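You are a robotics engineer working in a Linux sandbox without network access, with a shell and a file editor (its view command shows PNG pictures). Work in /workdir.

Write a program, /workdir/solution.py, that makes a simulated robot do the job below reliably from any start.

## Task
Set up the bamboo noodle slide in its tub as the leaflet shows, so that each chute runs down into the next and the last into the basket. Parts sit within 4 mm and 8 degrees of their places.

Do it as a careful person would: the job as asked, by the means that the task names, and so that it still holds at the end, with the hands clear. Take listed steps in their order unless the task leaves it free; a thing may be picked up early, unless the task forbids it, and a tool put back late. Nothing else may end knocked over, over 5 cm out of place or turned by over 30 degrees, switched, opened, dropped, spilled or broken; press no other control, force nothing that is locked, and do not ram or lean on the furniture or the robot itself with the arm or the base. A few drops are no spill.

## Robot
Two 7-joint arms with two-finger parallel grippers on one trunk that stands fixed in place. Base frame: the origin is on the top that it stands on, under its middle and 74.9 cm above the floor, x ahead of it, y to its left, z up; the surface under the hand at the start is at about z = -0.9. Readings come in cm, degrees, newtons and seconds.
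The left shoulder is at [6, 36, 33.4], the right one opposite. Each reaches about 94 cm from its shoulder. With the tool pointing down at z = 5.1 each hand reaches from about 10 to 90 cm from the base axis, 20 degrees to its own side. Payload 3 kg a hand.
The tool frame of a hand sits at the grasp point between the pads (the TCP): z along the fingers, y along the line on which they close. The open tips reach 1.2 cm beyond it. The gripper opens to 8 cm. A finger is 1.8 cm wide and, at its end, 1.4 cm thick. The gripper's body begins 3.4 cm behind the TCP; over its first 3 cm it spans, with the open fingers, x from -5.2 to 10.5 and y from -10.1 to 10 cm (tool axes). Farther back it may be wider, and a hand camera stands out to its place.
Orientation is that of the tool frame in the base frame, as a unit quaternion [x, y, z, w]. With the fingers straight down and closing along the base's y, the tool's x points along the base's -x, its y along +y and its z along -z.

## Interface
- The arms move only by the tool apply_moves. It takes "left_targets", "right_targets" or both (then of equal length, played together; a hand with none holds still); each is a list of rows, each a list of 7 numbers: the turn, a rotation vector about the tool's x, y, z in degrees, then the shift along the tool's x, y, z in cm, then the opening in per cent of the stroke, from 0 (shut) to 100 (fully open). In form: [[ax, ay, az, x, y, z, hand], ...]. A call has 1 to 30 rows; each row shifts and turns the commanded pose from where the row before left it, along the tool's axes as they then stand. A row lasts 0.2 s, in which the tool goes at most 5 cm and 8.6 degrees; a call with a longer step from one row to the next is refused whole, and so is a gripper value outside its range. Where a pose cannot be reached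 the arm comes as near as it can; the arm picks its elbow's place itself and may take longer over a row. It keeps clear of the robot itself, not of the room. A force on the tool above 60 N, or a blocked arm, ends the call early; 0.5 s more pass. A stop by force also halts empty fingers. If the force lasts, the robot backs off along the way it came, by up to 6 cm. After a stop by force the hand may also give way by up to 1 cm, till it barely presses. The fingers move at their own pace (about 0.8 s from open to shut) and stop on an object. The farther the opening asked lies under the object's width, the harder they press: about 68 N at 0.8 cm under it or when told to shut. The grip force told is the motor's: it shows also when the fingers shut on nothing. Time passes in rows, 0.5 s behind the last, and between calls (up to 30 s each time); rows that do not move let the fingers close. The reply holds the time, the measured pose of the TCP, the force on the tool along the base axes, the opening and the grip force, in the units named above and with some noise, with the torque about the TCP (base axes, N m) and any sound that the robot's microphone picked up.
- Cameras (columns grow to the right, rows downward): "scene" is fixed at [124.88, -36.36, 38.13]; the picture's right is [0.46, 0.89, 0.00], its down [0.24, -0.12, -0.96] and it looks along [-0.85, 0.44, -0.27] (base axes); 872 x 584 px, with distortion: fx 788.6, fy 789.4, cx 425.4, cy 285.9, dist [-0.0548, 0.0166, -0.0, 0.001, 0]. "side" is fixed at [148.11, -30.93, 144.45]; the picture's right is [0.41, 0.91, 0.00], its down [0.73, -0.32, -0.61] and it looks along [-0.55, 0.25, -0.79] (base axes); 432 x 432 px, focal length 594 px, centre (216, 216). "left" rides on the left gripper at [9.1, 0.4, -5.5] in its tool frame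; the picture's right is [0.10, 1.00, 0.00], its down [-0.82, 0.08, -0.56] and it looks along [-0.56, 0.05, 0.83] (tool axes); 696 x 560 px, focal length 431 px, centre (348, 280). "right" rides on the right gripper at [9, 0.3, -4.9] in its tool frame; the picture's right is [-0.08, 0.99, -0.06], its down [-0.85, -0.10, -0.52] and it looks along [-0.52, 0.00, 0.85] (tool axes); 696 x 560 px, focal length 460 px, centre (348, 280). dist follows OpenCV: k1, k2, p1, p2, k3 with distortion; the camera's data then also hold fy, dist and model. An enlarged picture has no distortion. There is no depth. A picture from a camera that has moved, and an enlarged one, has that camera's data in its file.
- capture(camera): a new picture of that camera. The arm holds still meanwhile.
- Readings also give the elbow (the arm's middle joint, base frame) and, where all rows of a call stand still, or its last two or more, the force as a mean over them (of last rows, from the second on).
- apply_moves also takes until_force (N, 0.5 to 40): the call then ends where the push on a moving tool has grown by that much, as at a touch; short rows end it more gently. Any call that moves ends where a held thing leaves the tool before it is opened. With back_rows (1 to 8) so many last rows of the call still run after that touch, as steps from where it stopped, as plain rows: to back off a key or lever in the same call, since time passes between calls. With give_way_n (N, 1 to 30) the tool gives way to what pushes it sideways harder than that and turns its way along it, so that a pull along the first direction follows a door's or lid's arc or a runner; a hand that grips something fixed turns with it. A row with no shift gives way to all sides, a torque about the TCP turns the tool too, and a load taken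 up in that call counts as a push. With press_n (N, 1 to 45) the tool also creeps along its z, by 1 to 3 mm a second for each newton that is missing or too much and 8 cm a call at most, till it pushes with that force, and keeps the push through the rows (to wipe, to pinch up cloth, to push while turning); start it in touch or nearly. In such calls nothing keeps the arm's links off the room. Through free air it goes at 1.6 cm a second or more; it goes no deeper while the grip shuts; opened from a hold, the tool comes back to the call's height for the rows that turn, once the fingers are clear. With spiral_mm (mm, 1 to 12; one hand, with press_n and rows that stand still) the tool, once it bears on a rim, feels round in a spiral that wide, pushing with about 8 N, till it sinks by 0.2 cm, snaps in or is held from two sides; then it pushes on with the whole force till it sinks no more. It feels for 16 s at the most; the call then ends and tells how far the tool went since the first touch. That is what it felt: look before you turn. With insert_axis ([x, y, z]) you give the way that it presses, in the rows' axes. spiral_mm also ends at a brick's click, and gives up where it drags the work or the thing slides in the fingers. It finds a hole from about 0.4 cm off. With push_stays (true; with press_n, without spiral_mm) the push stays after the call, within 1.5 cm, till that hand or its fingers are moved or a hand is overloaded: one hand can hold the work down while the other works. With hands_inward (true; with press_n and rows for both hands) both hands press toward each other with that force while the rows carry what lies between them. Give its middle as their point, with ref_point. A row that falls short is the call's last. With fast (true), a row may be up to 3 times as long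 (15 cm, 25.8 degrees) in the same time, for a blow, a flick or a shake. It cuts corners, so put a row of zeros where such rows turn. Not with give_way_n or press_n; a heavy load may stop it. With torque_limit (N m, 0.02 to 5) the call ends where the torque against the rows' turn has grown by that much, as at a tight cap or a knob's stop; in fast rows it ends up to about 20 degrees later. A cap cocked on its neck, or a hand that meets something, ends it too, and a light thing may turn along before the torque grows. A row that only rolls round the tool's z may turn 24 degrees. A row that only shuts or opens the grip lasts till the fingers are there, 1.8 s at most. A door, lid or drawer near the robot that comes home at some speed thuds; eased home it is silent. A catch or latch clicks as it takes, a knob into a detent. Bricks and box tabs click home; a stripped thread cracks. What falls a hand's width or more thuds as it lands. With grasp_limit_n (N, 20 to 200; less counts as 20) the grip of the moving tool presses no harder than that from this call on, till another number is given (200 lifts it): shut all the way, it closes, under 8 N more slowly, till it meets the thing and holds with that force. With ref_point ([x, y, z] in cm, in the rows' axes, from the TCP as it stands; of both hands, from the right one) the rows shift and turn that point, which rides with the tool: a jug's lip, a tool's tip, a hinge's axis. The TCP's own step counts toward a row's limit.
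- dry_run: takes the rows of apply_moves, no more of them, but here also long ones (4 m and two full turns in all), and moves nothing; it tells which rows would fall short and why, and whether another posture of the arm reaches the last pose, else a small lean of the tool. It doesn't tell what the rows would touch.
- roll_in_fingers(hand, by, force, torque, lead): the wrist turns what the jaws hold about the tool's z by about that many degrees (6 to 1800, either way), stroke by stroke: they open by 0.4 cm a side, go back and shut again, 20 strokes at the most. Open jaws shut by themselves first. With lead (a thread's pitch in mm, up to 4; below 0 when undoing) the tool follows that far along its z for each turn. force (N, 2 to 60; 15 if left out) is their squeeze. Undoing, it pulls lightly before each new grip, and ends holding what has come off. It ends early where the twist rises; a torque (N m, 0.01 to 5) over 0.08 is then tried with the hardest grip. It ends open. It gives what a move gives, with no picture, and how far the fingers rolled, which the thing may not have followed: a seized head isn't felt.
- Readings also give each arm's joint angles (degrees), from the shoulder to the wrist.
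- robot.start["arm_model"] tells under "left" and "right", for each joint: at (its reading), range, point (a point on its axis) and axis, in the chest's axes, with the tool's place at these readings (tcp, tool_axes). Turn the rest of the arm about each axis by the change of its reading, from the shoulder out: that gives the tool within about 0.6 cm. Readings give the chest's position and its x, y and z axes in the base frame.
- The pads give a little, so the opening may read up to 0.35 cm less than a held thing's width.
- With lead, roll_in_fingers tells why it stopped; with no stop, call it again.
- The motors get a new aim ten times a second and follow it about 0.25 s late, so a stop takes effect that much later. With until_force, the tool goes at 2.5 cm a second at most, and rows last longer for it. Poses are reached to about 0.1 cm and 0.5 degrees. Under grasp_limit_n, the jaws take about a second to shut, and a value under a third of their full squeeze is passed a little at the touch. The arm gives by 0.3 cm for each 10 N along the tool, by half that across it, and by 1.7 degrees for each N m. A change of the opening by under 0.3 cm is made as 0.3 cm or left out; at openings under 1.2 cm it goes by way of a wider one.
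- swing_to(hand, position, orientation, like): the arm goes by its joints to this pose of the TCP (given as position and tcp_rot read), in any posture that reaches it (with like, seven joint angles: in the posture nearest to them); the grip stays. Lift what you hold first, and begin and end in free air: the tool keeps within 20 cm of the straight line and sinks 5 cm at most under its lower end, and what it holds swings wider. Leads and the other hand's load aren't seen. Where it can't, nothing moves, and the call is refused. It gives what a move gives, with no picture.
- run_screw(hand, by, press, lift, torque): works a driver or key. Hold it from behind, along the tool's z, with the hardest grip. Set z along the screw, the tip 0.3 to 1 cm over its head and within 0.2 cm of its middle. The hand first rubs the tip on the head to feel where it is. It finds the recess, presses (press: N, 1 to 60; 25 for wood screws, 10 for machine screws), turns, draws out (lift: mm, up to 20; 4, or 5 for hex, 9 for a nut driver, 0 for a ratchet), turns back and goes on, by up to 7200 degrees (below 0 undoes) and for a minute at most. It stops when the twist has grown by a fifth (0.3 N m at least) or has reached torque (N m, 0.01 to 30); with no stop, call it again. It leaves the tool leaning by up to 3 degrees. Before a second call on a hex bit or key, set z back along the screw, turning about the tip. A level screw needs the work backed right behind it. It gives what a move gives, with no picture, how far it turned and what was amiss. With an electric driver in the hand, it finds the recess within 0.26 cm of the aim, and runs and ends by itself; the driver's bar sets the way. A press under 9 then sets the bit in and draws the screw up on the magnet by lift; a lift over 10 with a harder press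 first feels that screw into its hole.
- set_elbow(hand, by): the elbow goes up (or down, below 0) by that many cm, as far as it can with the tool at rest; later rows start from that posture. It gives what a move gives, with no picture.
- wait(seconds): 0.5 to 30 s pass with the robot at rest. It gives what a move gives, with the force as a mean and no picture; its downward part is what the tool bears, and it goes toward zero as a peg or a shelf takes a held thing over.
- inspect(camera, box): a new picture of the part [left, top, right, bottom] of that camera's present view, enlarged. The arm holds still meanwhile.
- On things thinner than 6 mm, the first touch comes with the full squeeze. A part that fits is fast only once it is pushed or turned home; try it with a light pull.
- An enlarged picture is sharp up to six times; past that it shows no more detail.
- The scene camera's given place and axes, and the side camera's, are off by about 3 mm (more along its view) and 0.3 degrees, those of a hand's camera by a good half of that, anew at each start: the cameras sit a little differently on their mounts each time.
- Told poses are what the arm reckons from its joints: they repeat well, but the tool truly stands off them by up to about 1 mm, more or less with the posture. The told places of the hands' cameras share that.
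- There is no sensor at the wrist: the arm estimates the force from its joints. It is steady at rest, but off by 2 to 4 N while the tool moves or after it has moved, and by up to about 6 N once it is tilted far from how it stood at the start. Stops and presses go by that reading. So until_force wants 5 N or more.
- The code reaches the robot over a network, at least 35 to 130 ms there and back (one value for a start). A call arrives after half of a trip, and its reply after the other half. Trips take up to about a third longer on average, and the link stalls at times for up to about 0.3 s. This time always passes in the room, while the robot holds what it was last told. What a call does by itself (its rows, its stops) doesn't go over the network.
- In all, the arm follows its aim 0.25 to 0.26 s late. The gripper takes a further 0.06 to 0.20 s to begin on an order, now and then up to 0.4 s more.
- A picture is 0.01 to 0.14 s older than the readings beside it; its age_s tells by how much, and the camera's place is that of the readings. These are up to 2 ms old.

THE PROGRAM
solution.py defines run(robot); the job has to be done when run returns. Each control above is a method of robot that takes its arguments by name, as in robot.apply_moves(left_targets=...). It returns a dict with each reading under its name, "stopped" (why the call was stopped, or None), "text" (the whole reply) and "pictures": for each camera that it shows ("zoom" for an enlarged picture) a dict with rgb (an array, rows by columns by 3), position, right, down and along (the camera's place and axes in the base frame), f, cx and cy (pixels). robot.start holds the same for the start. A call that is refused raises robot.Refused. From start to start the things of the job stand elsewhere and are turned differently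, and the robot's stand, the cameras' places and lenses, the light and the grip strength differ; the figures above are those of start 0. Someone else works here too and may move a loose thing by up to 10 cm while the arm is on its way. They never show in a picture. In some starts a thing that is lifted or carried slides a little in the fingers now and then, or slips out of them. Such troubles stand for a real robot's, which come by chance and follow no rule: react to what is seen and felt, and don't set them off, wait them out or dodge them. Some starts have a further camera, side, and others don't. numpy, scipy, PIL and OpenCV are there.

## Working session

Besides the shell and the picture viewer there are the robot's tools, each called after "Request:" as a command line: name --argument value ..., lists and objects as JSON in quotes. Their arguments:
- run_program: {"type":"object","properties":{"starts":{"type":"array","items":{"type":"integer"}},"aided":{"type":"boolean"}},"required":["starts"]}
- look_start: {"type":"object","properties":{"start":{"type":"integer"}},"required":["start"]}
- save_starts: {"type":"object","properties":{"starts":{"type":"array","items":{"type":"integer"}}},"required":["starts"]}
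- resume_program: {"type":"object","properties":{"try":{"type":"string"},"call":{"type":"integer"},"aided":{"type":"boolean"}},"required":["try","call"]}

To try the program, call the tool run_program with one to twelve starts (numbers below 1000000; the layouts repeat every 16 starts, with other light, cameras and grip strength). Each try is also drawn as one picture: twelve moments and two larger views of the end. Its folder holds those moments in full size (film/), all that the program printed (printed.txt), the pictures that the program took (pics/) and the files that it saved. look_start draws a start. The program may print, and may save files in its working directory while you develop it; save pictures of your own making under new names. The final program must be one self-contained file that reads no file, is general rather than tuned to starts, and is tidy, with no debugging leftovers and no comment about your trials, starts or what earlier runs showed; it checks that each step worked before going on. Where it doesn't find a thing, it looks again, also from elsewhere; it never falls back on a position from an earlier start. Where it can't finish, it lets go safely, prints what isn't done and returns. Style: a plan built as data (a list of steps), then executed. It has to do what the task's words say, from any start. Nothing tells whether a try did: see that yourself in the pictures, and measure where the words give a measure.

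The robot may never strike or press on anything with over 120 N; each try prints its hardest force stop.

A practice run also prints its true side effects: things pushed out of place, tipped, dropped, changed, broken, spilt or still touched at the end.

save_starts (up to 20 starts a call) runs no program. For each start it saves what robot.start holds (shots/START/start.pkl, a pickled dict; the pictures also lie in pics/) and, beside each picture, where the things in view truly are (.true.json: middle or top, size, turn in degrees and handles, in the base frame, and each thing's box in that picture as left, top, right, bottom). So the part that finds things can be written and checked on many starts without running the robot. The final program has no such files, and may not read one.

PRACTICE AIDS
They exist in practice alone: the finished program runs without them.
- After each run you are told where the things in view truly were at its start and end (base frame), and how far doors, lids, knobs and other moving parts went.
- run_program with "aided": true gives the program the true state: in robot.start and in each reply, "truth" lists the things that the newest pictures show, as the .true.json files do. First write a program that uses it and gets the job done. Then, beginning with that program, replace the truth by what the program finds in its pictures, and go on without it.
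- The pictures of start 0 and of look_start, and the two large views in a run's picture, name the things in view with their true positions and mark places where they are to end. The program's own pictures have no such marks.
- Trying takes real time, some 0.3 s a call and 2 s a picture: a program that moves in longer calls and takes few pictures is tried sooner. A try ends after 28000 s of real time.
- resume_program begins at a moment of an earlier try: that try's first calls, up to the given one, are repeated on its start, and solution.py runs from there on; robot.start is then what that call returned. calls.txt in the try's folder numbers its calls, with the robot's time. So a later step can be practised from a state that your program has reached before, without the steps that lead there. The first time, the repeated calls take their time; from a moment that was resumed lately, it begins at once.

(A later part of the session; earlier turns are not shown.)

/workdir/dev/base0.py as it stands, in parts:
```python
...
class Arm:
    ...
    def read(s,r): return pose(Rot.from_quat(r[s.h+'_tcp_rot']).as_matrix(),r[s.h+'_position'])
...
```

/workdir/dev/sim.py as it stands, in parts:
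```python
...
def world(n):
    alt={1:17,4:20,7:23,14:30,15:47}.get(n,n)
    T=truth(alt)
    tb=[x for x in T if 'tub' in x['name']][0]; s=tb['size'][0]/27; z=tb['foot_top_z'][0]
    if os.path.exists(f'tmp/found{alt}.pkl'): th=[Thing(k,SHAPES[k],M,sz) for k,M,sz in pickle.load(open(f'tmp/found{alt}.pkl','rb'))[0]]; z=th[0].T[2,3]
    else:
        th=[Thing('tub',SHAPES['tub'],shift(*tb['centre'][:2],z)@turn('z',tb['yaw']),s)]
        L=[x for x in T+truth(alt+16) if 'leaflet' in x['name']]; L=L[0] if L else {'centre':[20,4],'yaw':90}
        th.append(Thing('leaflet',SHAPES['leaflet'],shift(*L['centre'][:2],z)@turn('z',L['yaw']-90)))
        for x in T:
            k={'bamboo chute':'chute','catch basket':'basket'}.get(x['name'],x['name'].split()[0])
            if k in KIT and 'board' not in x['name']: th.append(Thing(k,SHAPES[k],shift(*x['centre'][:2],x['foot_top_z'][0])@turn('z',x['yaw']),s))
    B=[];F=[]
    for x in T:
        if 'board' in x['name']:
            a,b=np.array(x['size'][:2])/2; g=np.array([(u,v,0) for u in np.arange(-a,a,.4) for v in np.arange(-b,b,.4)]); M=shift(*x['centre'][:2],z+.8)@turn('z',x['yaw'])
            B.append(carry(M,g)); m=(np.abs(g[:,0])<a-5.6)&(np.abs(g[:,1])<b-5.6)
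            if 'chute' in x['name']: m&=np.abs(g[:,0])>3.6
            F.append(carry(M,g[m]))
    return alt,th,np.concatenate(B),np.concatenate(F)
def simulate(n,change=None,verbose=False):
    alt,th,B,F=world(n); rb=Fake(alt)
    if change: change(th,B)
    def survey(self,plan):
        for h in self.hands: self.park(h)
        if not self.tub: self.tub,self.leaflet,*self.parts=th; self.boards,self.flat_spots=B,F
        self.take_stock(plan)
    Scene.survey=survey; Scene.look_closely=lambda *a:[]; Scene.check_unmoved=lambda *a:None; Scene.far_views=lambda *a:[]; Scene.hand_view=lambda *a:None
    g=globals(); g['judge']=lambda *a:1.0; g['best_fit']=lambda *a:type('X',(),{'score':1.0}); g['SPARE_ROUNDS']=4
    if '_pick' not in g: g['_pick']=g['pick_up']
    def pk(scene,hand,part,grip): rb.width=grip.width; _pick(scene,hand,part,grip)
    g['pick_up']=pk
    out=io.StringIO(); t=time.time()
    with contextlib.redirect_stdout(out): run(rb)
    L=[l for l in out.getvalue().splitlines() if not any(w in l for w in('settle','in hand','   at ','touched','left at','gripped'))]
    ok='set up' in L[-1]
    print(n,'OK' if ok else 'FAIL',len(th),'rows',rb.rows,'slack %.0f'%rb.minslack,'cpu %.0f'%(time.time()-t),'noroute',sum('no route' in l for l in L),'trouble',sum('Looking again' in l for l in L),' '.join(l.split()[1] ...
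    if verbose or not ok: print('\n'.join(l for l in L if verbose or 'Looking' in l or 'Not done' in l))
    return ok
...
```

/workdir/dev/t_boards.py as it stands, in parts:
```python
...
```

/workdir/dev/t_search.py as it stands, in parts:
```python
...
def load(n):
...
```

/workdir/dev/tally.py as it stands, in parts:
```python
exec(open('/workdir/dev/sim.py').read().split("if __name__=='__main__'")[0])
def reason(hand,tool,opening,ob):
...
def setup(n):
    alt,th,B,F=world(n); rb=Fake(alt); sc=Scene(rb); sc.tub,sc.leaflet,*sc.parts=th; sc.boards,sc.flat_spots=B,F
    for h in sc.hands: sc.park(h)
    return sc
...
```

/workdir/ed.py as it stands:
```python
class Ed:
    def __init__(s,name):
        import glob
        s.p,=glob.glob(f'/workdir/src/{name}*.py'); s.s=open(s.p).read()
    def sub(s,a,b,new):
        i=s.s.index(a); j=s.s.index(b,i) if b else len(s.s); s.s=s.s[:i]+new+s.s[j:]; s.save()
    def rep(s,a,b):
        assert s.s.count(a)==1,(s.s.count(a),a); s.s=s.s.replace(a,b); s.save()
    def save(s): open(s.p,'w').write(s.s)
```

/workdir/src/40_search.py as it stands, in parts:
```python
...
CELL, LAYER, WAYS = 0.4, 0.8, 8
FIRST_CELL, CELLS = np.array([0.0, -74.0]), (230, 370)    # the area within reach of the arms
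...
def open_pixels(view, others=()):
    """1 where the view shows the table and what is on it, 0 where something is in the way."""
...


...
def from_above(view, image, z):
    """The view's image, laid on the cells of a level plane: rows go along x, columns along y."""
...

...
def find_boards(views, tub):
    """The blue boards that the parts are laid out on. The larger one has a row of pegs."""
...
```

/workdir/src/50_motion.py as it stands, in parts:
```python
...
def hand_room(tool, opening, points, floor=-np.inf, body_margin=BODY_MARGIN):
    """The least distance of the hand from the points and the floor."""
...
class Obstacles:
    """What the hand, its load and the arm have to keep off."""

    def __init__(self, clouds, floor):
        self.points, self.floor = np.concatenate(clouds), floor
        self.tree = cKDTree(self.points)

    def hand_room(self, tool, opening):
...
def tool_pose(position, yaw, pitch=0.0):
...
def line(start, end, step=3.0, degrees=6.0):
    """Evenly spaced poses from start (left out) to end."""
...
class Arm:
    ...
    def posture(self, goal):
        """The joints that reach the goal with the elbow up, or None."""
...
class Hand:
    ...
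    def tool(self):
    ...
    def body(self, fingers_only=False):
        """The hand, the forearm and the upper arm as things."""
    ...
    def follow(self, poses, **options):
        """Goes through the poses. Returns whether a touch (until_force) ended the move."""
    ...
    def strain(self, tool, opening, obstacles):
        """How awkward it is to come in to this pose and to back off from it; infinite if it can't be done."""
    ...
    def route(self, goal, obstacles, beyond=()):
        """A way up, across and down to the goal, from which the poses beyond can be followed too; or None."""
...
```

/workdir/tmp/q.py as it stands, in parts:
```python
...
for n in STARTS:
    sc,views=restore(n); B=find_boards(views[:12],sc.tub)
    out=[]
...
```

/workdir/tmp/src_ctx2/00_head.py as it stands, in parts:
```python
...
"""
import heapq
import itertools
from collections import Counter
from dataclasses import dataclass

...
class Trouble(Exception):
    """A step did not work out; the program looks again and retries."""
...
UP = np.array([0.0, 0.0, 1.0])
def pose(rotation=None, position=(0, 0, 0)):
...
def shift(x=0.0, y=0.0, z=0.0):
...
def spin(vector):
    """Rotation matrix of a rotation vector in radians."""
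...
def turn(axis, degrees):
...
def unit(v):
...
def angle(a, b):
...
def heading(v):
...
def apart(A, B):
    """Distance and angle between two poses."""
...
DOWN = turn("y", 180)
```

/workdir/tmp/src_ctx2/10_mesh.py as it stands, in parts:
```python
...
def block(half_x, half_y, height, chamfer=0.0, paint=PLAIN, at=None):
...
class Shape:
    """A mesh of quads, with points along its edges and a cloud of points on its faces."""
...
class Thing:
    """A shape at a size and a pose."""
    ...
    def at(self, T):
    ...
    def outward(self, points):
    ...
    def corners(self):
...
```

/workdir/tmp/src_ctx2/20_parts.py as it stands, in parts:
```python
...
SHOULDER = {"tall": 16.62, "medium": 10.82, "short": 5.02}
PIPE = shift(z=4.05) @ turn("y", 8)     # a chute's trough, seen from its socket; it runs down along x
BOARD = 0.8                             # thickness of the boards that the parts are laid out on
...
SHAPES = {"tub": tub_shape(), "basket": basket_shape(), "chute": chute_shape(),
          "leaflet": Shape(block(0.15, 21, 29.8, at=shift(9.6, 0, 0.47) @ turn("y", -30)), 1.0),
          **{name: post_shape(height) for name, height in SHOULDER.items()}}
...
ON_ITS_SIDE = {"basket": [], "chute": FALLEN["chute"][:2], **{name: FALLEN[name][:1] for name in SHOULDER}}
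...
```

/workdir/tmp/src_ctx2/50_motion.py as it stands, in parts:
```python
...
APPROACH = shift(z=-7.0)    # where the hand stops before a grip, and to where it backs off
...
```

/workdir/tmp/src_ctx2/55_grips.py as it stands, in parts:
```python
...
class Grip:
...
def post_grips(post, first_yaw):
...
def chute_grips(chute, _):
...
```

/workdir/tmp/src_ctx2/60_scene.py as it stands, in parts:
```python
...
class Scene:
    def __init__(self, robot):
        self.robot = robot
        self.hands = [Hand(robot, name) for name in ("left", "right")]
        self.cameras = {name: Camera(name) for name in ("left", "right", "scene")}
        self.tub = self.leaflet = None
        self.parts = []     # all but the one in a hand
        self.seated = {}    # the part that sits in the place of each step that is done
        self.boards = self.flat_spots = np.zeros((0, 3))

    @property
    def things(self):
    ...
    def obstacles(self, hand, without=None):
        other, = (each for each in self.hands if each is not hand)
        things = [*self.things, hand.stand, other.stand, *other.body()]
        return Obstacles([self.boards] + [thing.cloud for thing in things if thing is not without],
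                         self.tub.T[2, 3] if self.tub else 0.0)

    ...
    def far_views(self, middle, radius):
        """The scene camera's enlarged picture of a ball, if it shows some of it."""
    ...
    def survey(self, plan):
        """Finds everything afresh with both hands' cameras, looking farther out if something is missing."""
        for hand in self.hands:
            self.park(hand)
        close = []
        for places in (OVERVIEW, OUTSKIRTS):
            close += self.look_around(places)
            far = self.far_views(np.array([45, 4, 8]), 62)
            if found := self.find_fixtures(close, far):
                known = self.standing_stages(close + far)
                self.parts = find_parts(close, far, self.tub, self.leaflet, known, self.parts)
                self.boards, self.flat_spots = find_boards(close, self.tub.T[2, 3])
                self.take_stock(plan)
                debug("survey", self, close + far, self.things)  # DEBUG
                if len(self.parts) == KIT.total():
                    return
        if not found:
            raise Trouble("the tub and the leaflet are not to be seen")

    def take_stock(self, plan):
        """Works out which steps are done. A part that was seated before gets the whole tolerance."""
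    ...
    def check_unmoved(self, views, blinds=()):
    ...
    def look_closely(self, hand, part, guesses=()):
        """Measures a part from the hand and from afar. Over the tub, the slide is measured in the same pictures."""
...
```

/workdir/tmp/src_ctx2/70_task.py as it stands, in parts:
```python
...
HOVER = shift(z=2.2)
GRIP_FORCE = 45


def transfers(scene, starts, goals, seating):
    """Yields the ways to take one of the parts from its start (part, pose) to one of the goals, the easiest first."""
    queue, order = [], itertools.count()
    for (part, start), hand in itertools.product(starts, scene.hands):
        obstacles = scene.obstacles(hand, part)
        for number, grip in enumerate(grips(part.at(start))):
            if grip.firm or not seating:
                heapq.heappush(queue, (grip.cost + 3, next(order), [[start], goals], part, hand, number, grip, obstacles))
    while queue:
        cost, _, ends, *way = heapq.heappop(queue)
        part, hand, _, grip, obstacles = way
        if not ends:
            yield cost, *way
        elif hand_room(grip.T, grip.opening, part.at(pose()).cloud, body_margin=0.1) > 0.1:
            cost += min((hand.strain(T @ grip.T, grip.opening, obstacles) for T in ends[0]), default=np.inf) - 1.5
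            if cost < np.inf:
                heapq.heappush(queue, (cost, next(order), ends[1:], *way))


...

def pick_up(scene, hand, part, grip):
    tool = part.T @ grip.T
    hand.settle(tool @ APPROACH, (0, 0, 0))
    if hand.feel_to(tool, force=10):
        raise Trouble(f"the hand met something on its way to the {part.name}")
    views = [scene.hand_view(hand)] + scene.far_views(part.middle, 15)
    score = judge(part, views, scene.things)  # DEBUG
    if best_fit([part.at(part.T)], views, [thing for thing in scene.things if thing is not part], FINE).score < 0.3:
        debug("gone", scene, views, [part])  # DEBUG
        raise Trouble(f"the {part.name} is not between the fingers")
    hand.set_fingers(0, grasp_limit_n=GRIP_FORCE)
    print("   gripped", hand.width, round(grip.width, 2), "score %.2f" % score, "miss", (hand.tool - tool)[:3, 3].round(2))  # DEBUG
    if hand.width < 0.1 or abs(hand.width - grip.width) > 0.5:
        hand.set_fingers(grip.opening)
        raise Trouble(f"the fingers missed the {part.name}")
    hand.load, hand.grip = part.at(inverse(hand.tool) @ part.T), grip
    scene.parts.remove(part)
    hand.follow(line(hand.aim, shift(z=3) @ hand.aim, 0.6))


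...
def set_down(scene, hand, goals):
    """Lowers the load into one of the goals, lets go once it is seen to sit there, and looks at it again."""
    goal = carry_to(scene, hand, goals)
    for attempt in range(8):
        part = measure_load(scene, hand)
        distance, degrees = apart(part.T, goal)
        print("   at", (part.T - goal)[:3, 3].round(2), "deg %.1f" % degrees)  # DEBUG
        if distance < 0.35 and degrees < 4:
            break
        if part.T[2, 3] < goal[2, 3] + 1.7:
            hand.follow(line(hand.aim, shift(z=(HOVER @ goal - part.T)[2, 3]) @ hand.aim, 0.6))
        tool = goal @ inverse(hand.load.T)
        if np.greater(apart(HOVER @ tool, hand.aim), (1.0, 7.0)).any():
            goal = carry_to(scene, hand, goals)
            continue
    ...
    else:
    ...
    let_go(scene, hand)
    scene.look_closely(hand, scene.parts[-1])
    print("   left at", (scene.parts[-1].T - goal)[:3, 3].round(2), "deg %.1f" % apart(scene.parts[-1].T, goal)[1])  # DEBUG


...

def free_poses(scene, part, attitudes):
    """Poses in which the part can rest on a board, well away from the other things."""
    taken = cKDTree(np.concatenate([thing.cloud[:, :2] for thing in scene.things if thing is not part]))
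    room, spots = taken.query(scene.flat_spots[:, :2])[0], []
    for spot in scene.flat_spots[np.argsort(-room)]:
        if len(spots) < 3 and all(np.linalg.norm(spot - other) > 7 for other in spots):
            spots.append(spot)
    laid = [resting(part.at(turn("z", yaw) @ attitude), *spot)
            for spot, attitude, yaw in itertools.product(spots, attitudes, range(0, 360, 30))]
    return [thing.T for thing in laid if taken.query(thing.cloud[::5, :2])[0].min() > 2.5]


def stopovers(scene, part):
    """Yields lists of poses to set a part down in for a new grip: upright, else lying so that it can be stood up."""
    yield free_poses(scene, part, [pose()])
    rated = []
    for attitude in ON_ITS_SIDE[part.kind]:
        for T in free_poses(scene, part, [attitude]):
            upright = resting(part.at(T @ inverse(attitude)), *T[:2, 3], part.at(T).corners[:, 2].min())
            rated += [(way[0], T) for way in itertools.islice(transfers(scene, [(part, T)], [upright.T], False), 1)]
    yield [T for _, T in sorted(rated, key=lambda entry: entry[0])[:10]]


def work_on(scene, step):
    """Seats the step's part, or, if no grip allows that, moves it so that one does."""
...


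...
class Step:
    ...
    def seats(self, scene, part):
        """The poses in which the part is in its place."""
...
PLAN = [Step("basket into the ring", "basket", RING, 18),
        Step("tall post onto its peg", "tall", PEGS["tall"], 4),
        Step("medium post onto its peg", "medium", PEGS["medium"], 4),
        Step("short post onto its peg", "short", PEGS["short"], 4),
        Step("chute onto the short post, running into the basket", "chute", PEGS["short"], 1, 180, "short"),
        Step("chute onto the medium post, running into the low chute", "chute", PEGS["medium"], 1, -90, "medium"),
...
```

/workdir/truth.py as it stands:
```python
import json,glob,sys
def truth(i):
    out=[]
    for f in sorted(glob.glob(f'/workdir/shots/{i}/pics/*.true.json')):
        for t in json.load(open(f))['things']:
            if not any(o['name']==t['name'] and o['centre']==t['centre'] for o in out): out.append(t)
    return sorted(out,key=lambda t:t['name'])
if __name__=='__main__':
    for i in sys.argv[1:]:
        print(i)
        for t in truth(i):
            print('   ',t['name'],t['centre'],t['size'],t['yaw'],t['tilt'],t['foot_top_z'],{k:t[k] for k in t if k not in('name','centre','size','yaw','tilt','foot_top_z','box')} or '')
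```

```bash
cd /workdir && export OMP_NUM_THREADS=1 OPENBLAS_NUM_THREADS=1 && python3 - <<'E'
from ed import Ed
e=Ed('40')
e.sub('def find_boards',None,'''def find_boards(views, table, parts):
    """The blue boards that the parts are laid out on. The one with the chutes has a row of pegs."""
    def way_to_chutes(frame):
        return sum(np.linalg.norm(part.middle[:2] - frame[0]) for part in parts if part.kind == "chute")

    blue = sum(from_above(view, (view.rgb[..., 2] > 1.12 * view.rgb[..., 0] + 2) * open_pixels(view), table + BOARD)
               for view in views)
    labels, count = ndimage.label(ndimage.binary_closing(ndimage.binary_opening(blue > 1.5), iterations=8))
    frames = [cv2.minAreaRect(np.float32(FIRST_CELL + np.argwhere(labels == k + 1) * CELL)) for k in range(count)]
    boards = []
    for middle, sides, yaw in sorted(frames, key=way_to_chutes):
        width, length = np.sort(sides) + 1.4
        if width > 15 and length < 33:
            faces = block(length / 2, width / 2, BOARD)
            for x in () if boards else (-length / 3, 0, length / 3):
                faces += block(0.7, 0.7, BOARD, at=shift(x, 0, BOARD))
            T = shift(*middle, table) @ turn("z", yaw + 90 * (sides[0] < sides[1]))
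            boards.append(Thing("board", Shape(faces, 0.6), T))
    return boards


''')
e=Ed('20')
e.sub('def resting',None,'''def resting(thing, x, y, floor):
    """The thing, turned as it is, with its origin over x, y and its lowest point on the floor."""
    return thing.at(shift(x - thing.T[0, 3], y - thing.T[1, 3], floor - thing.corners[:, 2].min()) @ thing.T)


def righted(thing, tilt=0.0):
    """The thing, raised on the spot till only this tilt is left."""
    rotation = spin(unit(np.cross(thing.T[:3, 2], UP)) * np.radians(thing.tilt - tilt))
    return resting(thing.at(pose(rotation) @ thing.T), *thing.T[:2, 3], thing.corners[:, 2].min())


''')
e.rep('''for name in SHOULDER}}


def resting''','''for name in SHOULDER}}
SELF_RIGHTING = {"short": 12, "basket": 25}    # tilts from which a part drops back onto its foot


def resting''')
e=Ed('55')
e.sub('def chute_grips',None,'''def chute_grips(size, _):
    pipe = pose(PIPE[:3, :3], PIPE[:3, 3] * size)
    places, pitches = (2, 1, 0, -1, -2, 3.5, -3.5, 5, -5, 6.5, -6.5), (0, 15, -15, 30, -30, 42, -42)
    for flip, along, pitch in itertools.product((0, 180), places, pitches):
        cost, firm = abs(along - 2) / 5 + max(abs(along) - 2, 0) / 2 + abs(pitch) / 20, abs(along) < 6
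        over = turn("z", flip) @ DOWN @ shift(x=along)
        for roll, spare in itertools.product((0, 180), (2.0, 0.9)):    # across the trough
            yield Grip(pipe @ turn("x", roll) @ over @ shift(z=0.1) @ turn("y", pitch),
                       4.4 * size, 4.4 * size + spare, cost + 1.5 / spare, firm)
        for side in (1, -1):                                            # by one side wall
            yield Grip(pipe @ over @ shift(0, 1.97 * size * side, -0.1) @ turn("x", 9 * side) @ turn("y", pitch),
                       0.5, 1.4, cost + 4, firm)
    for flip in (90, -90):
        for roll in (0, 20, -20, 28, -28, 34, -34):                     # by the end wall
            T = pipe @ shift(-8.1 * size, 0, 0.15) @ turn("x", roll) @ turn("z", flip) @ DOWN
            yield Grip(T, 0.4, 2.0, 5, False)
        for roll in range(90, 271, 10):                                 # by the socket
            T = shift(z=0.25 * size) @ turn("x", roll) @ turn("z", flip) @ DOWN @ shift(z=-0.3)
            yield Grip(T, 2.8 * size, 2.8 * size + 1.4, 3, False)


@functools.cache
def kit_grips(kind, size, first_yaw):
    """The grips in which the hand keeps off the rest of the part."""
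    maker = {"basket": basket_grips, "chute": chute_grips}.get(kind) or functools.partial(post_grips, kind)
    cloud = Thing(kind, SHAPES[kind], pose(), size).cloud
    return [grip for grip in maker(size, first_yaw) if hand_room(grip.T, grip.opening, cloud, body_margin=0.1) > 0.1]


''')
E
cat src/55_grips.py | head -30
```

```text
# ---------------------------------------------------------------- ways to hold the parts

@dataclass
class Grip:
    T: np.ndarray       # the tool's pose in the part's frame
    width: float
    opening: float
    cost: float
    firm: bool = True   # good for seating the part, not only for moving it


def post_grips(post, first_yaw):
    width, top = 3.6 * post.size, SHOULDER[post.kind] * post.size
    for yaw, pitch, spare in itertools.product(range(0, 360, 15), (0, 20, -20, 35, -35, 45, -45, 55, -55), (2.4, 1.0)):
        T = tool_pose((0, 0, top - 1.55), first_yaw + yaw, pitch) @ shift(z=-0.35)
        yield Grip(T, width, width + spare, abs(pitch) / 20 + 1.5 / spare)


def basket_grips(basket, first_yaw):
    size = basket.size
    for yaw, flip in itertools.product(first_yaw + np.arange(0, 360, 20), (0, 180)):
        rim = turn("z", yaw) @ shift(0, 4.15 * size, 3.3 * size) @ turn("x", -20)
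        yield Grip(rim @ turn("z", flip) @ DOWN, 0.4, 2.2, 0.0)
    for yaw, pitch in itertools.product(first_yaw + np.arange(0, 360, 20), (-58, 58)):
        yield Grip(turn("x", 180) @ tool_pose((0, 0, 0.3), yaw, pitch), 5.06 * size, 8.0, 3.0, False)


def chute_grips(size, _):
    pipe = pose(PIPE[:3, :3], PIPE[:3, 3] * size)
    places, pitches = (2, 1, 0, -1, -2, 3.5, -3.5, 5, -5, 6.5, -6.5), (0, 15, -15, 30, -30, 42, -42)
```

```bash
cd /workdir && export OMP_NUM_THREADS=1 OPENBLAS_NUM_THREADS=1 && python3 - <<'E'
from ed import Ed
e=Ed('00')
e.rep("import heapq","import functools\nimport heapq"); e.rep("import dataclass","import dataclass, replace")
e=Ed('55')
e.sub('def post_grips','def chute_grips','''def post_grips(height, size):
    pitches = (0, 20, -20, 35, -35, 45, -45, 55, -55)
    for yaw, pitch, spare in itertools.product(range(0, 360, 15), pitches, (2.4, 1.0)):
        T = tool_pose((0, 0, height * size - 1.55), yaw, pitch) @ shift(z=-0.35)
        yield Grip(T, 3.6 * size, 3.6 * size + spare, abs(pitch) / 20 + 1.5 / spare)


def basket_grips(size):
    for yaw in range(0, 360, 20):
        rim = turn("z", yaw) @ shift(0, 4.15 * size, 3.3 * size) @ turn("x", -20)
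        for flip in (0, 180):
            yield Grip(rim @ turn("z", flip) @ DOWN, 0.4, 2.2, 0.0)
        yield Grip(turn("x", 180) @ tool_pose((0, 0, 0.3), yaw), 5.3 * size, 8.0, 3.0, False)    # by its foot


''')
e.rep("def chute_grips(size, _):","def chute_grips(size):")
e.sub('@functools.cache',None,'''@functools.cache
def kit_grips(kind, size):
    """The grips in which the hand keeps off the rest of the part."""
    maker = {"basket": basket_grips, "chute": chute_grips}.get(kind) or functools.partial(post_grips, SHOULDER[kind])
    cloud = Thing(kind, SHAPES[kind], pose(), size).cloud
    return [grip for grip in maker(size) if hand_room(grip.T, grip.opening, cloud, body_margin=0.1) > 0.1]


def grips(part):
    """All grips for a part. Those of a round part are laid out by the room's axes, whatever its own turn."""
    if part.kind == "chute":
        return kit_grips(part.kind, part.size)
    first = turn("z", heading(part.T[2 if 20 < part.tilt < 160 else 0]))
    return [replace(grip, T=first @ grip.T) for grip in kit_grips(part.kind, part.size)]


''')
e=Ed('60')
e.rep("        self.boards = self.flat_spots = np.zeros((0, 3))\n","        self.boards = []\n")
e.rep('''        things = [*self.things, hand.stand, other.stand, *other.body()]
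        return Obstacles([self.boards] + [thing.cloud for thing in things if thing is not without],
                         self.tub.T[2, 3] if self.tub else 0.0)''','''        things = [*self.things, *self.boards, hand.stand, other.stand, *other.body()]
        return Obstacles([thing for thing in things if thing is not without], self.tub.T[2, 3] if self.tub else 0.0)''')
e.rep('''                self.boards, self.flat_spots = find_boards(close, self.tub.T[2, 3])
''','''                if len(self.boards) < 2:
                    self.boards = find_boards(close, self.tub.T[2, 3], self.parts)
''')
e=Ed('50')
e.rep('''    def __init__(self, clouds, floor):
        self.points, self.floor = np.concatenate(clouds), floor''','''    def __init__(self, things, floor):
        self.points, self.floor = np.concatenate([thing.cloud for thing in things]), floor''')
e=Ed('70')
e.sub('def transfers','def pick_up','''@dataclass
class Transfer:
    part: Thing
    start: np.ndarray
    hand: Hand
    number: int     # of the grip, among those of the part
    grip: Grip


def transfers(scene, jobs, seating):
    """Yields the ways to do one of the jobs (a part, its pose, the poses it may go to), the easiest first."""
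    queue, order, obstacles = [], itertools.count(), functools.cache(scene.obstacles)
    for part, start, goals in jobs:
        for (number, grip), hand in itertools.product(enumerate(grips(part.at(start))), scene.hands):
            if (grip.firm or not seating) and start[2] @ grip.T[:, 2] < -0.4:
                queue.append((grip.cost, next(order), [[start], goals], Transfer(part, start, hand, number, grip)))
    heapq.heapify(queue)
    while queue:
        cost, _, ends, way = heapq.heappop(queue)
        if not ends:
            way.cost = cost + 3  # DEBUG
            yield way
            continue
        strains = [way.hand.strain(T @ way.grip.T, way.grip.opening, obstacles(way.hand, way.part)) for T in ends[0]]
        if min(strains, default=np.inf) < np.inf:
            heapq.heappush(queue, (cost + min(strains) - USUAL_STRAIN, next(order), ends[1:], way))


def reach_for(scene, parts, goals, seating):
    """Brings a hand in front of the part that is easiest to take to a goal. Returns hand, part and grip, or None."""
    for way in itertools.islice(transfers(scene, [(part, part.T, goals) for part in parts], seating), 25):
        hand, part = way.hand, way.part
        tool, hand.opening = part.T @ way.grip.T, way.grip.opening
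        if poses := hand.route(tool @ APPROACH, scene.obstacles(hand), line(tool @ APPROACH, tool)):
            print("   reach", hand.name, part.kind, part.middle.round(1), "cost %.1f" % way.cost, "grip", way.number, way.grip.T[:3, 3].round(1), "lean %.0f" % angle(tool[:3, 2], -UP), "open %.1f" % way.grip.opening, "" if seating else "STOPOVER")  # DEBUG
            hand.follow(poses)
            views = scene.look_closely(hand, part)
            scene.check_unmoved(views[:1] + scene.far_views(scene.tub.middle, 55))
            grip = grips(part)[way.number]
            if apart(part.T @ grip.T, tool)[0] > 0.5 and \\
                    hand.strain(part.T @ grip.T, grip.opening, scene.obstacles(hand, part)) == np.inf:
                raise Trouble(f"the {part.name} has shifted")
            return hand, part, grip
        print("   no route", hand.name, way.number, round(way.cost, 1))  # DEBUG
    return None


''')
e.rep("GRIP_FORCE = 45\n","GRIP_FORCE = 45\nUSUAL_STRAIN = 1.5\n")
e.sub('def free_poses','def work_on','''def free_poses(scene, part, attitudes):
    """Poses in which the part can rest on a board, well away from its pegs and from the other things."""
    top = scene.tub.T[2, 3] + BOARD
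    points = np.concatenate([thing.cloud for thing in scene.things + scene.boards if thing is not part])
    taken, spots = cKDTree(points[points[:, 2] > top + 0.3, :2]), []
    for board in scene.boards:
        inner = board.shape.corners.max(0) - 4.5
        grid = board.outward([inner * [i, j, 0] for i, j in itertools.product((-1, 0, 1), repeat=2)])[:, :2]
        spots += list(grid[np.argsort(-np.minimum(taken.query(grid)[0], 14) + grid[:, 0] / 10)[:2]])
    laid = [resting(part.at(turn("z", yaw) @ attitude), *spot, top)
            for spot, attitude, yaw in itertools.product(spots, attitudes, range(0, 360, 30))]
    return [thing.T for thing in laid if taken.query(thing.cloud[::5, :2])[0].min() > 2]


def stopovers(scene, part):
    """Yields lists of poses to set a part down in for a new grip: upright, else lying so that it can be stood up."""
    yield free_poses(scene, part, [righted(part, min(part.tilt, SELF_RIGHTING.get(part.kind, 0))).T])
    jobs = [(part, T, [righted(part.at(T), SELF_RIGHTING.get(part.kind, 0)).T])
            for T in free_poses(scene, part, ON_ITS_SIDE[part.kind])]
    yield list({id(way.start): way.start for way in itertools.islice(transfers(scene, jobs, False), 24)}.values())


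''')
e.rep("    scene.look_closely(hand, scene.parts[-1])\n","    scene.look_closely(hand, scene.parts[-1], [righted(scene.parts[-1]).T])\n")
s=open('dev/sim.py').read()
i=s.index("    B=[];F=[]"); j=s.index("def simulate")
s=s[:i]+'''    B=[]
    for x in T+truth(alt+16 if alt<16 else alt-16):
        if 'board' in x['name'] and not any(np.linalg.norm(b.T[:2,3]-x['centre'][:2])<5 for b in B):
            w,l=x['size'][:2]; f=block(w/2,l/2,.8)
            if 'chute' in x['name']:
                for y in (-l/3,0,l/3): f+=block(.7,.7,.8,at=shift(0,y,.8))
            B.append(Thing('board',Shape(f,.6),shift(*x['centre'][:2],z)@turn('z',x['yaw'])))
    if os.path.exists(f'tmp/boards{alt}.pkl'): B=[Thing('board',Shape([(q,0) for q in Q],.6),M) for Q,M in pickle.load(open(f'tmp/boards{alt}.pkl','rb'))]
    return alt,th,B,None
'''+s[j:]
s=s.replace("self.boards,self.flat_spots=B,F","self.boards=B")
s=s.replace("Scene.look_closely=lambda *a:[];","Scene.look_closely=look;").replace("    Scene.survey=survey;","""    def look(self,hand,part,g=()):
        if part in self.parts and 3<part.tilt<30: part.T=righted(part).T
        return []
    Scene.survey=survey;""")
open('dev/sim.py','w').write(s)
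E
sed -i 's/sc.boards,sc.flat_spots=B,F/sc.boards=B/' dev/tally.py
sed -i 's/find_boards(views\[:12\],sc.tub)/find_boards(views[:12],sc.tub.T[2,3],sc.parts)/' tmp/q.py; python3 tmp/q.py | cut -c1-200
(timeout 450 python3 dev/sim.py 6 15 -v > tmp/a.txt 2>&1 &  timeout 450 python3 dev/sim.py 14 13 -v > tmp/b.txt 2>&1; wait); cat tmp/a.txt tmp/b.txt | grep -v "^Next" | grep -v 'carry strain'
```

```text
0 0.98 [25.7 20.2] true [20.0, 25.5] d [-0.  0.] -0 | [24.6 21.3] true [21.3, 24.4] d [-0.1 -0.1] 0 [(6.4, 0.0)]
17 0.96 [23.8 20.6] true [20.5, 23.7] d [-0.1  0.1] -0 | [24.7 21.2] true [21.2, 24.6] d [-0.1  0.1] -0 [(0.0, -0.0), (-8.1, -0.0)]
2 1.0 [25.5 20.8] | [25.3 19.3] true [19.1, 25.2] d [ 0.1 -0. ] 0 [(-0.1, -0.1)]
3 0.98 [23.5 21.3] true [21.1, 23.6] d [ 0.  -0.2] 1 | [26.5 20. ] true [19.8, 26.5] d [-0. -0.] 0 [(-0.0, -0.0)]
20 0.97 [24.8 21.1] true [21.0, 24.7] d [ 0.1 -0.1] -1 | [26.2 19. ] true [18.8, 26.2] d [-0. -0.] -0 [(-0.0, 0.0), (-8.4, -0.1)]
5 0.98 [25.2 20.5] true [20.3, 25.2] d [0.1 0.1] 0 | [23.7 19.2] true [18.9, 23.4] d [0.1 0. ] 0 [(8.4, -0.1), (-10.6, 0.1)]
6 1.0 [26.3 22. ] true [22.0, 26.5] d [-0.2 -0.1] -0 | [24.  20.1] true [19.9, 23.9] d [ 0.1 -0. ] 0 [(-8.8, -0.1)]
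23 1.04 [23.4 20.4] true [20.4, 23.3] d [ 0.  -0.1] -1 | [26.3 21.8] true [21.7, 26.3] d [ 0.1 -0.1] 0 [(-10.8, 0.1)]
9 1.08 [24.1 22.7] true [22.7, 23.8] d [ 0.1 -0.1] -0 | [24.5 20. ] true [19.9, 24.4] d [ 0.1 -0.1] -1 [(-0.0, -0.0)]
13 1.01 [25.3 20.9] | [24.2 21.6] true [21.6, 24.2] d [ 0. -0.] -0 []
30 1.04 [24.2 20.4] true [20.3, 24.1] d [-0.3 -0.1] 0 | [25.3 19.8] true [19.7, 25.3] d [-0.1 -0. ] 0 [(0.1, 0.0)]
47 1.0 [25.6 22.3] | [24.2 20.2] true [20.1, 24.3] d [0.1 0.1] 1 [(6.5, 0.1), (-0.0, 0.0)]
6 FAIL 9 rows 1010 slack 24 cpu 28 noroute 0 trouble 5 r:b3.6 l:t3.3 l:m3.4 l:s4.4 l:c3.8 l:c4.0 r:c6.2
   reach right basket [ 65.1 -14.8   2.1] cost 3.6 grip 37 [ 3.5 -2.2  3.3] lean 20 open 2.2 
   reach left tall [ 50.7 -10.5   9.1] cost 3.3 grip 0 [-0.  -0.  15.4] lean 0 open 6.0 
   reach left medium [ 44.1 -12.7   6.1] cost 3.4 grip 0 [-0.  -0.   9.6] lean 0 open 6.0 
   reach left short [ 45.6 -28.4   3.3] cost 4.4 grip 414 [-0.  -0.   3.8] lean 0 open 6.0 
   reach left chute [60.4 41.9  2.9] cost 3.8 grip 24 [-1.   0.   4.1] lean 8 open 6.4 
   reach left chute [49.5 41.7  2.9] cost 4.0 grip 24 [-1.   0.   4.1] lean 8 open 6.4 
   reach right chute [22.8 39.2  2.2] cost 6.2 grip 16 [-2.   0.   4.2] lean 22 open 6.4 
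Looking again: there is no free way for the chute.
Looking again: no hand can get at the chute.
Looking again: no hand can get at the chute.
Looking again: no hand can get at the chute.
Looking again: no hand can get at the chute.
Not done: chute onto the tall post, running into the middle chute
15 OK 9 rows 1029 slack 8 cpu 9 noroute 0 trouble 0 r:b3.6 l:t3.2 r:m3.5 r:s8.9 r:s4.1 l:c6.3 l:c6.6 l:c3.6
   reach right basket [ 59.6 -19.7   2.6] cost 3.6 grip 37 [ 3.4 -2.3  3.3] lean 20 open 2.2 
   reach left tall [ 48.1 -12.4   9.6] cost 3.2 grip 0 [-0.   0.  15.4] lean 0 open 6.0 
   reach right medium [ 49.2 -21.3   6.7] cost 3.5 grip 18 [-0.  -0.   9.6] lean 0 open 6.0 
   reach right short [ 69.3 -34.8   1.6] cost 8.9 grip 228 [-0.2  0.   3.7] lean 46 open 6.0 STOPOVER
   reach right short [ 47.  -25.8   3.6] cost 4.1 grip 0 [0.  0.  3.8] lean 0 open 6.0 
   reach left chute [37.1 41.3  3.5] cost 6.3 grip 4 [-2.   0.   4.2] lean 23 open 6.4 
   reach left chute [55.1 40.9  3.5] cost 6.6 grip 246 [ 2.  -2.   3.9] lean 12 open 1.4 
   reach left chute [48.7 39.8  3.5] cost 3.6 grip 244 [ 2.  -0.   3.7] lean 8 open 6.4 
The slide is set up.
14 OK 9 rows 1256 slack 12 cpu 11 noroute 0 trouble 0 r:b3.2 r:t3.3 l:m3.3 r:s3.7 l:c3.9 l:c3.3 l:c12.4 r:c10.0 r:c3.6
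   reach right basket [ 57.4 -20.1   2.5] cost 3.2 grip 46 [3.7 2.2 3.4] lean 20 open 2.2 
   reach right tall [ 47.9 -32.5   9.8] cost 3.3 grip 0 [-0.  -0.  16.2] lean 0 open 6.2 
   reach left medium [ 43.5 -23.3   6.8] cost 3.3 grip 0 [-0.  -0.  10.1] lean 0 open 6.2 
   reach right short [ 61.4 -38.5   3.8] cost 3.7 grip 360 [-0.  0.  4.] lean 0 open 6.2 
   reach left chute [63.3 35.3  3.5] cost 3.9 grip 24 [-1.   0.   4.3] lean 8 open 6.6 
   reach left chute [53.5 33.6  3.5] cost 3.3 grip 226 [ 2.  -0.   3.9] lean 8 open 6.6 
   reach left chute [36.5 31.8  1.7] cost 12.4 grip 455 [-0.  -0.3  0.3] lean 14 open 4.3 STOPOVER
   reach right chute [ 41.8 -33.1   2.3] cost 10.0 grip 453 [-8.4  0.   5.6] lean 42 open 2.0 STOPOVER
   reach right chute [ 44.  -31.3   3.4] cost 3.6 grip 0 [-2.   0.   4.4] lean 8 open 6.6 
The slide is set up.
13 FAIL 9 rows 859 slack 12 cpu 23 noroute 0 trouble 5 r:b3.5 l:t3.7 r:m3.6 r:s4.0 l:c3.8 l:c4.6
   reach right basket [57.6 -8.5  2. ] cost 3.5 grip 48 [2.7 3.2 3.3] lean 20 open 2.2 
   reach left tall [ 37.7 -15.1   9. ] cost 3.7 grip 198 [ 0.  -0.  15.6] lean 0 open 6.0 
   reach right medium [37.7 -8.4  6. ] cost 3.6 grip 216 [0.  0.  9.7] lean 0 open 6.0 
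   reach right short [ 59.2 -16.7   3.2] cost 4.0 grip 36 [-0.  -0.   3.9] lean 1 open 6.0 
   reach left chute [52.6 44.5  3. ] cost 3.8 grip 24 [-1.   0.   4.1] lean 8 open 6.4 
   reach left chute [39.  47.5  3. ] cost 4.6 grip 244 [ 2.  -0.   3.7] lean 8 open 6.4 
Looking again: no hand can get at the chute.
Looking again: no hand can get at the chute.
Looking again: no hand can get at the chute.
Looking again: no hand can get at the chute.
Looking again: no hand can get at the chute.
Not done: chute onto the tall post, running into the middle chute
```

```bash
cd /workdir && export OMP_NUM_THREADS=1 OPENBLAS_NUM_THREADS=1 && cat > tmp/q.py <<'E'
exec(open('/workdir/dev/tally.py').read().split("if __name__=='__main__':\n  for")[0])
def who(sc,h,odd,tool,opening):
    o,=[x for x in sc.hands if x is not h]
    r=[(round(float(hand_room(tool,opening,t.cloud)),1),t.kind) for t in [*sc.things,*sc.boards,h.stand,o.stand,*o.body()] if t is not odd]
    return min(r)
for n in (6,13):
    sc=setup(n)
    odd=max(sc.parts,key=lambda p:p.tilt*10+(p.kind=='chute')*50-p.middle[0])
    for step in PLAN:
        c=[p for p in sc.parts if p.kind==step.kind and p not in sc.slide and p is not odd]
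        if not c: break
        c[0].T=step.seats(sc,c[0])[0]; sc.take_stock(PLAN)
    goal=step.seats(sc,odd)[0]
    for h in sc.hands:
        ob=sc.obstacles(h,odd); C=Counter()
        for k,g in enumerate(grips(odd)):
            tool=odd.T@g.T; r=reason(h,tool,g.opening,ob)
            if r=='room': r+=who(sc,h,odd,tool,g.opening)[1]
            C[round(g.width,1),r]+=1
            if n==13 and r not in('lean','floor') or r=='ok' and g.opening>6: print(h.name,k,g.T[:3,3].round(1),round(angle(tool[:3,2],-UP)),r,h.arm.posture(tool),h.arm.posture(goal@g.T) if n==6 else '')
        print(n,h.name,dict(C))
E
python3 tmp/q.py
```

```text
left 164 [-5.   0.   4.6] 34 ok [   1.26    9.02    0.    165.06  -16.91   39.94 -183.85] [  47.05    9.63    0.    123.26  -22.44   75.14 -210.02]
left 214 [-6.5  0.   4.8] 34 ok [   2.5     9.69    0.    162.79  -15.34   41.51 -184.31] [  48.15   11.16    0.    120.72  -21.79   76.38 -209.63]
left 382 [-3.5  0.   4.4] 34 ok [ -0.18   8.44   0.   167.25 -18.82  38.36  -3.26] [ 45.89   8.14   0.   125.71 -23.12  73.93 -30.43]
left 432 [-5.   0.   4.6] 34 ok [  1.24   9.02   0.   165.06 -16.93  39.94  -3.85] [ 47.04   9.63   0.   123.26 -22.44  75.14 -30.02]
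left 484 [-6.5  0.   4.8] 34 ok [  2.48   9.69   0.   162.79 -15.35  41.51  -4.32] [ 48.14  11.17   0.   120.72 -21.8   76.38 -29.64]
6 left {(np.float64(4.4), 'j4'): 58, (0.5, 'roomleaflet'): 64, (0.5, 'j4'): 36, (np.float64(4.4), 'roomrobot'): 128, (0.5, 'roomrobot'): 88, (0.5, 'roomboard'): 2, (0.5, 'noik'): 1, (np.float64(4.4), 'lean'): 48, (0.5, 'j7'): 6, (np.float64(4.4), 'roomboard'): 2, (np.float64(4.4), 'ok'): 10, (0.5, 'ok'): 5, (np.float64(4.4), 'floor'): 20, (0.5, 'floor'): 20, (0.4, 'j4'): 9, (0.4, 'ok'): 2, (np.float64(2.8), 'lean'): 22, (0.4, 'roomleaflet'): 3}
right 16 [-2.   0.   4.2] 22 ok [  71.87   64.29    0.     62.2    27.26   55.87 -102.73] [ 50.74  10.23   0.   129.25  32.31  27.28 -68.11]
right 40 [-1.   0.   4.1] 22 ok [  72.63   64.59    0.     61.9    27.35   55.58 -102.08] [ 51.39  11.42   0.   127.87  31.92  27.21 -67.11]
right 44 [-1.   0.   4.1] 34 ok [  70.18   66.5     0.     59.81   40.43   60.3  -111.14] [ 51.86  11.06   0.   129.27  60.89  24.14 -93.22]
right 114 [-3.5  0.   4.4] 22 ok [  70.72   63.91    0.     62.52   27.12   56.35 -103.68] [ 49.72   8.45   0.   131.26  32.85  27.44 -69.58]
right 150 [-5.   0.   4.6] 7 ok [ 72.46  62.54   0.    63.78   9.05  53.98 -91.57] [ 48.84   8.85   0.   127.1    7.55  39.15 -48.46]
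right 160 [-5.   0.   4.6] 22 ok [  69.57   63.61    0.     62.69   26.94   56.89 -104.6 ] [ 48.64   6.68   0.   133.19  33.32  27.68 -71.04]
right 200 [-6.5  0.   4.8] 7 ok [ 71.34  61.58   0.    65.2    9.01  53.67 -92.69] [ 47.78   7.04   0.   129.2    7.74  38.95 -49.68]
right 318 [-1.   0.   4.1] 22 ok [72.63 64.6   0.   61.89 27.35 55.59 77.93] [ 51.39  11.43   0.   127.86  31.92  27.22 112.89]
right 334 [-2.   0.   4.2] 22 ok [71.87 64.3   0.   62.19 27.26 55.87 77.28] [ 50.74  10.23   0.   129.24  32.31  27.28 111.9 ]
right 378 [-3.5  0.   4.4] 22 ok [70.72 63.91  0.   62.51 27.11 56.35 76.32] [ 49.72   8.45   0.   131.25  32.84  27.45 110.42]
right 418 [-5.   0.   4.6] 7 ok [72.47 62.55  0.   63.77  9.05 53.99 88.43] [ 48.84   8.85   0.   127.09   7.55  39.15 131.54]
right 428 [-5.   0.   4.6] 22 ok [69.57 63.61  0.   62.68 26.94 56.89 75.41] [ 48.64   6.69   0.   133.18  33.31  27.68 108.96]
right 470 [-6.5  0.   4.8] 7 ok [71.35 61.59  0.   65.19  9.01 53.67 87.31] [ 47.78   7.05   0.   129.19   7.73  38.96 130.32]
6 right {(np.float64(4.4), 'balls'): 42, (0.5, 'roomleaflet'): 64, (0.5, 'noik'): 42, (np.float64(4.4), 'roomrobot'): 128, (0.5, 'roomrobot'): 88, (np.float64(4.4), 'ok'): 26, (0.5, 'roomboard'): 2, (np.float64(4.4), 'lean'): 48, (np.float64(4.4), 'roomboard'): 2, (0.5, 'ok'): 4, (0.5, 'balls'): 2, (np.float64(4.4), 'floor'): 20, (0.5, 'floor'): 20, (0.4, 'balls'): 5, (0.4, 'noik'): 6, (np.float64(2.8), 'lean'): 22, (0.4, 'roomleaflet'): 3}
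left 493 [-8.1  0.   5.4] 48 roomleaflet [  14.55   17.93    0.    177.99 -138.56   58.68   14.27] 
left 495 [-8.1  0.   5.4] 42 roomrobot [   7.12   14.36    0.    177.4  -144.5    50.7    10.26] 
left 497 [-0.  -0.3  0.3] 14 roomboard [ -32.94   14.04    0.    172.23    4.35    8.24 -173.79] 
left 517 [-0.  -0.3  0.3] 14 roomboard [-32.93  14.04   0.   172.22   4.36   8.24   6.2 ] 
13 left {(np.float64(4.4), 'lean'): 266, (0.5, 'lean'): 224, (0.4, 'lean'): 8, (0.4, 'floor'): 4, (0.4, 'roomleaflet'): 1, (0.4, 'roomrobot'): 1, (np.float64(2.8), 'roomboard'): 2, (np.float64(2.8), 'floor'): 4, (np.float64(2.8), 'lean'): 20}
right 493 [-8.1  0.   5.4] 48 roomleaflet [ 76.1   61.41   0.    76.67 -85.84  28.76 -64.72] 
right 495 [-8.1  0.   5.4] 42 roomrobot [ 75.34  61.32   0.    76.59 -73.61  26.2  -76.19] 
right 497 [-0.  -0.3  0.3] 14 roomboard None 
right 517 [-0.  -0.3  0.3] 14 roomboard None 
13 right {(np.float64(4.4), 'lean'): 266, (0.5, 'lean'): 224, (0.4, 'lean'): 8, (0.4, 'floor'): 4, (0.4, 'roomleaflet'): 1, (0.4, 'roomrobot'): 1, (np.float64(2.8), 'roomboard'): 2, (np.float64(2.8), 'floor'): 4, (np.float64(2.8), 'lean'): 20}
```

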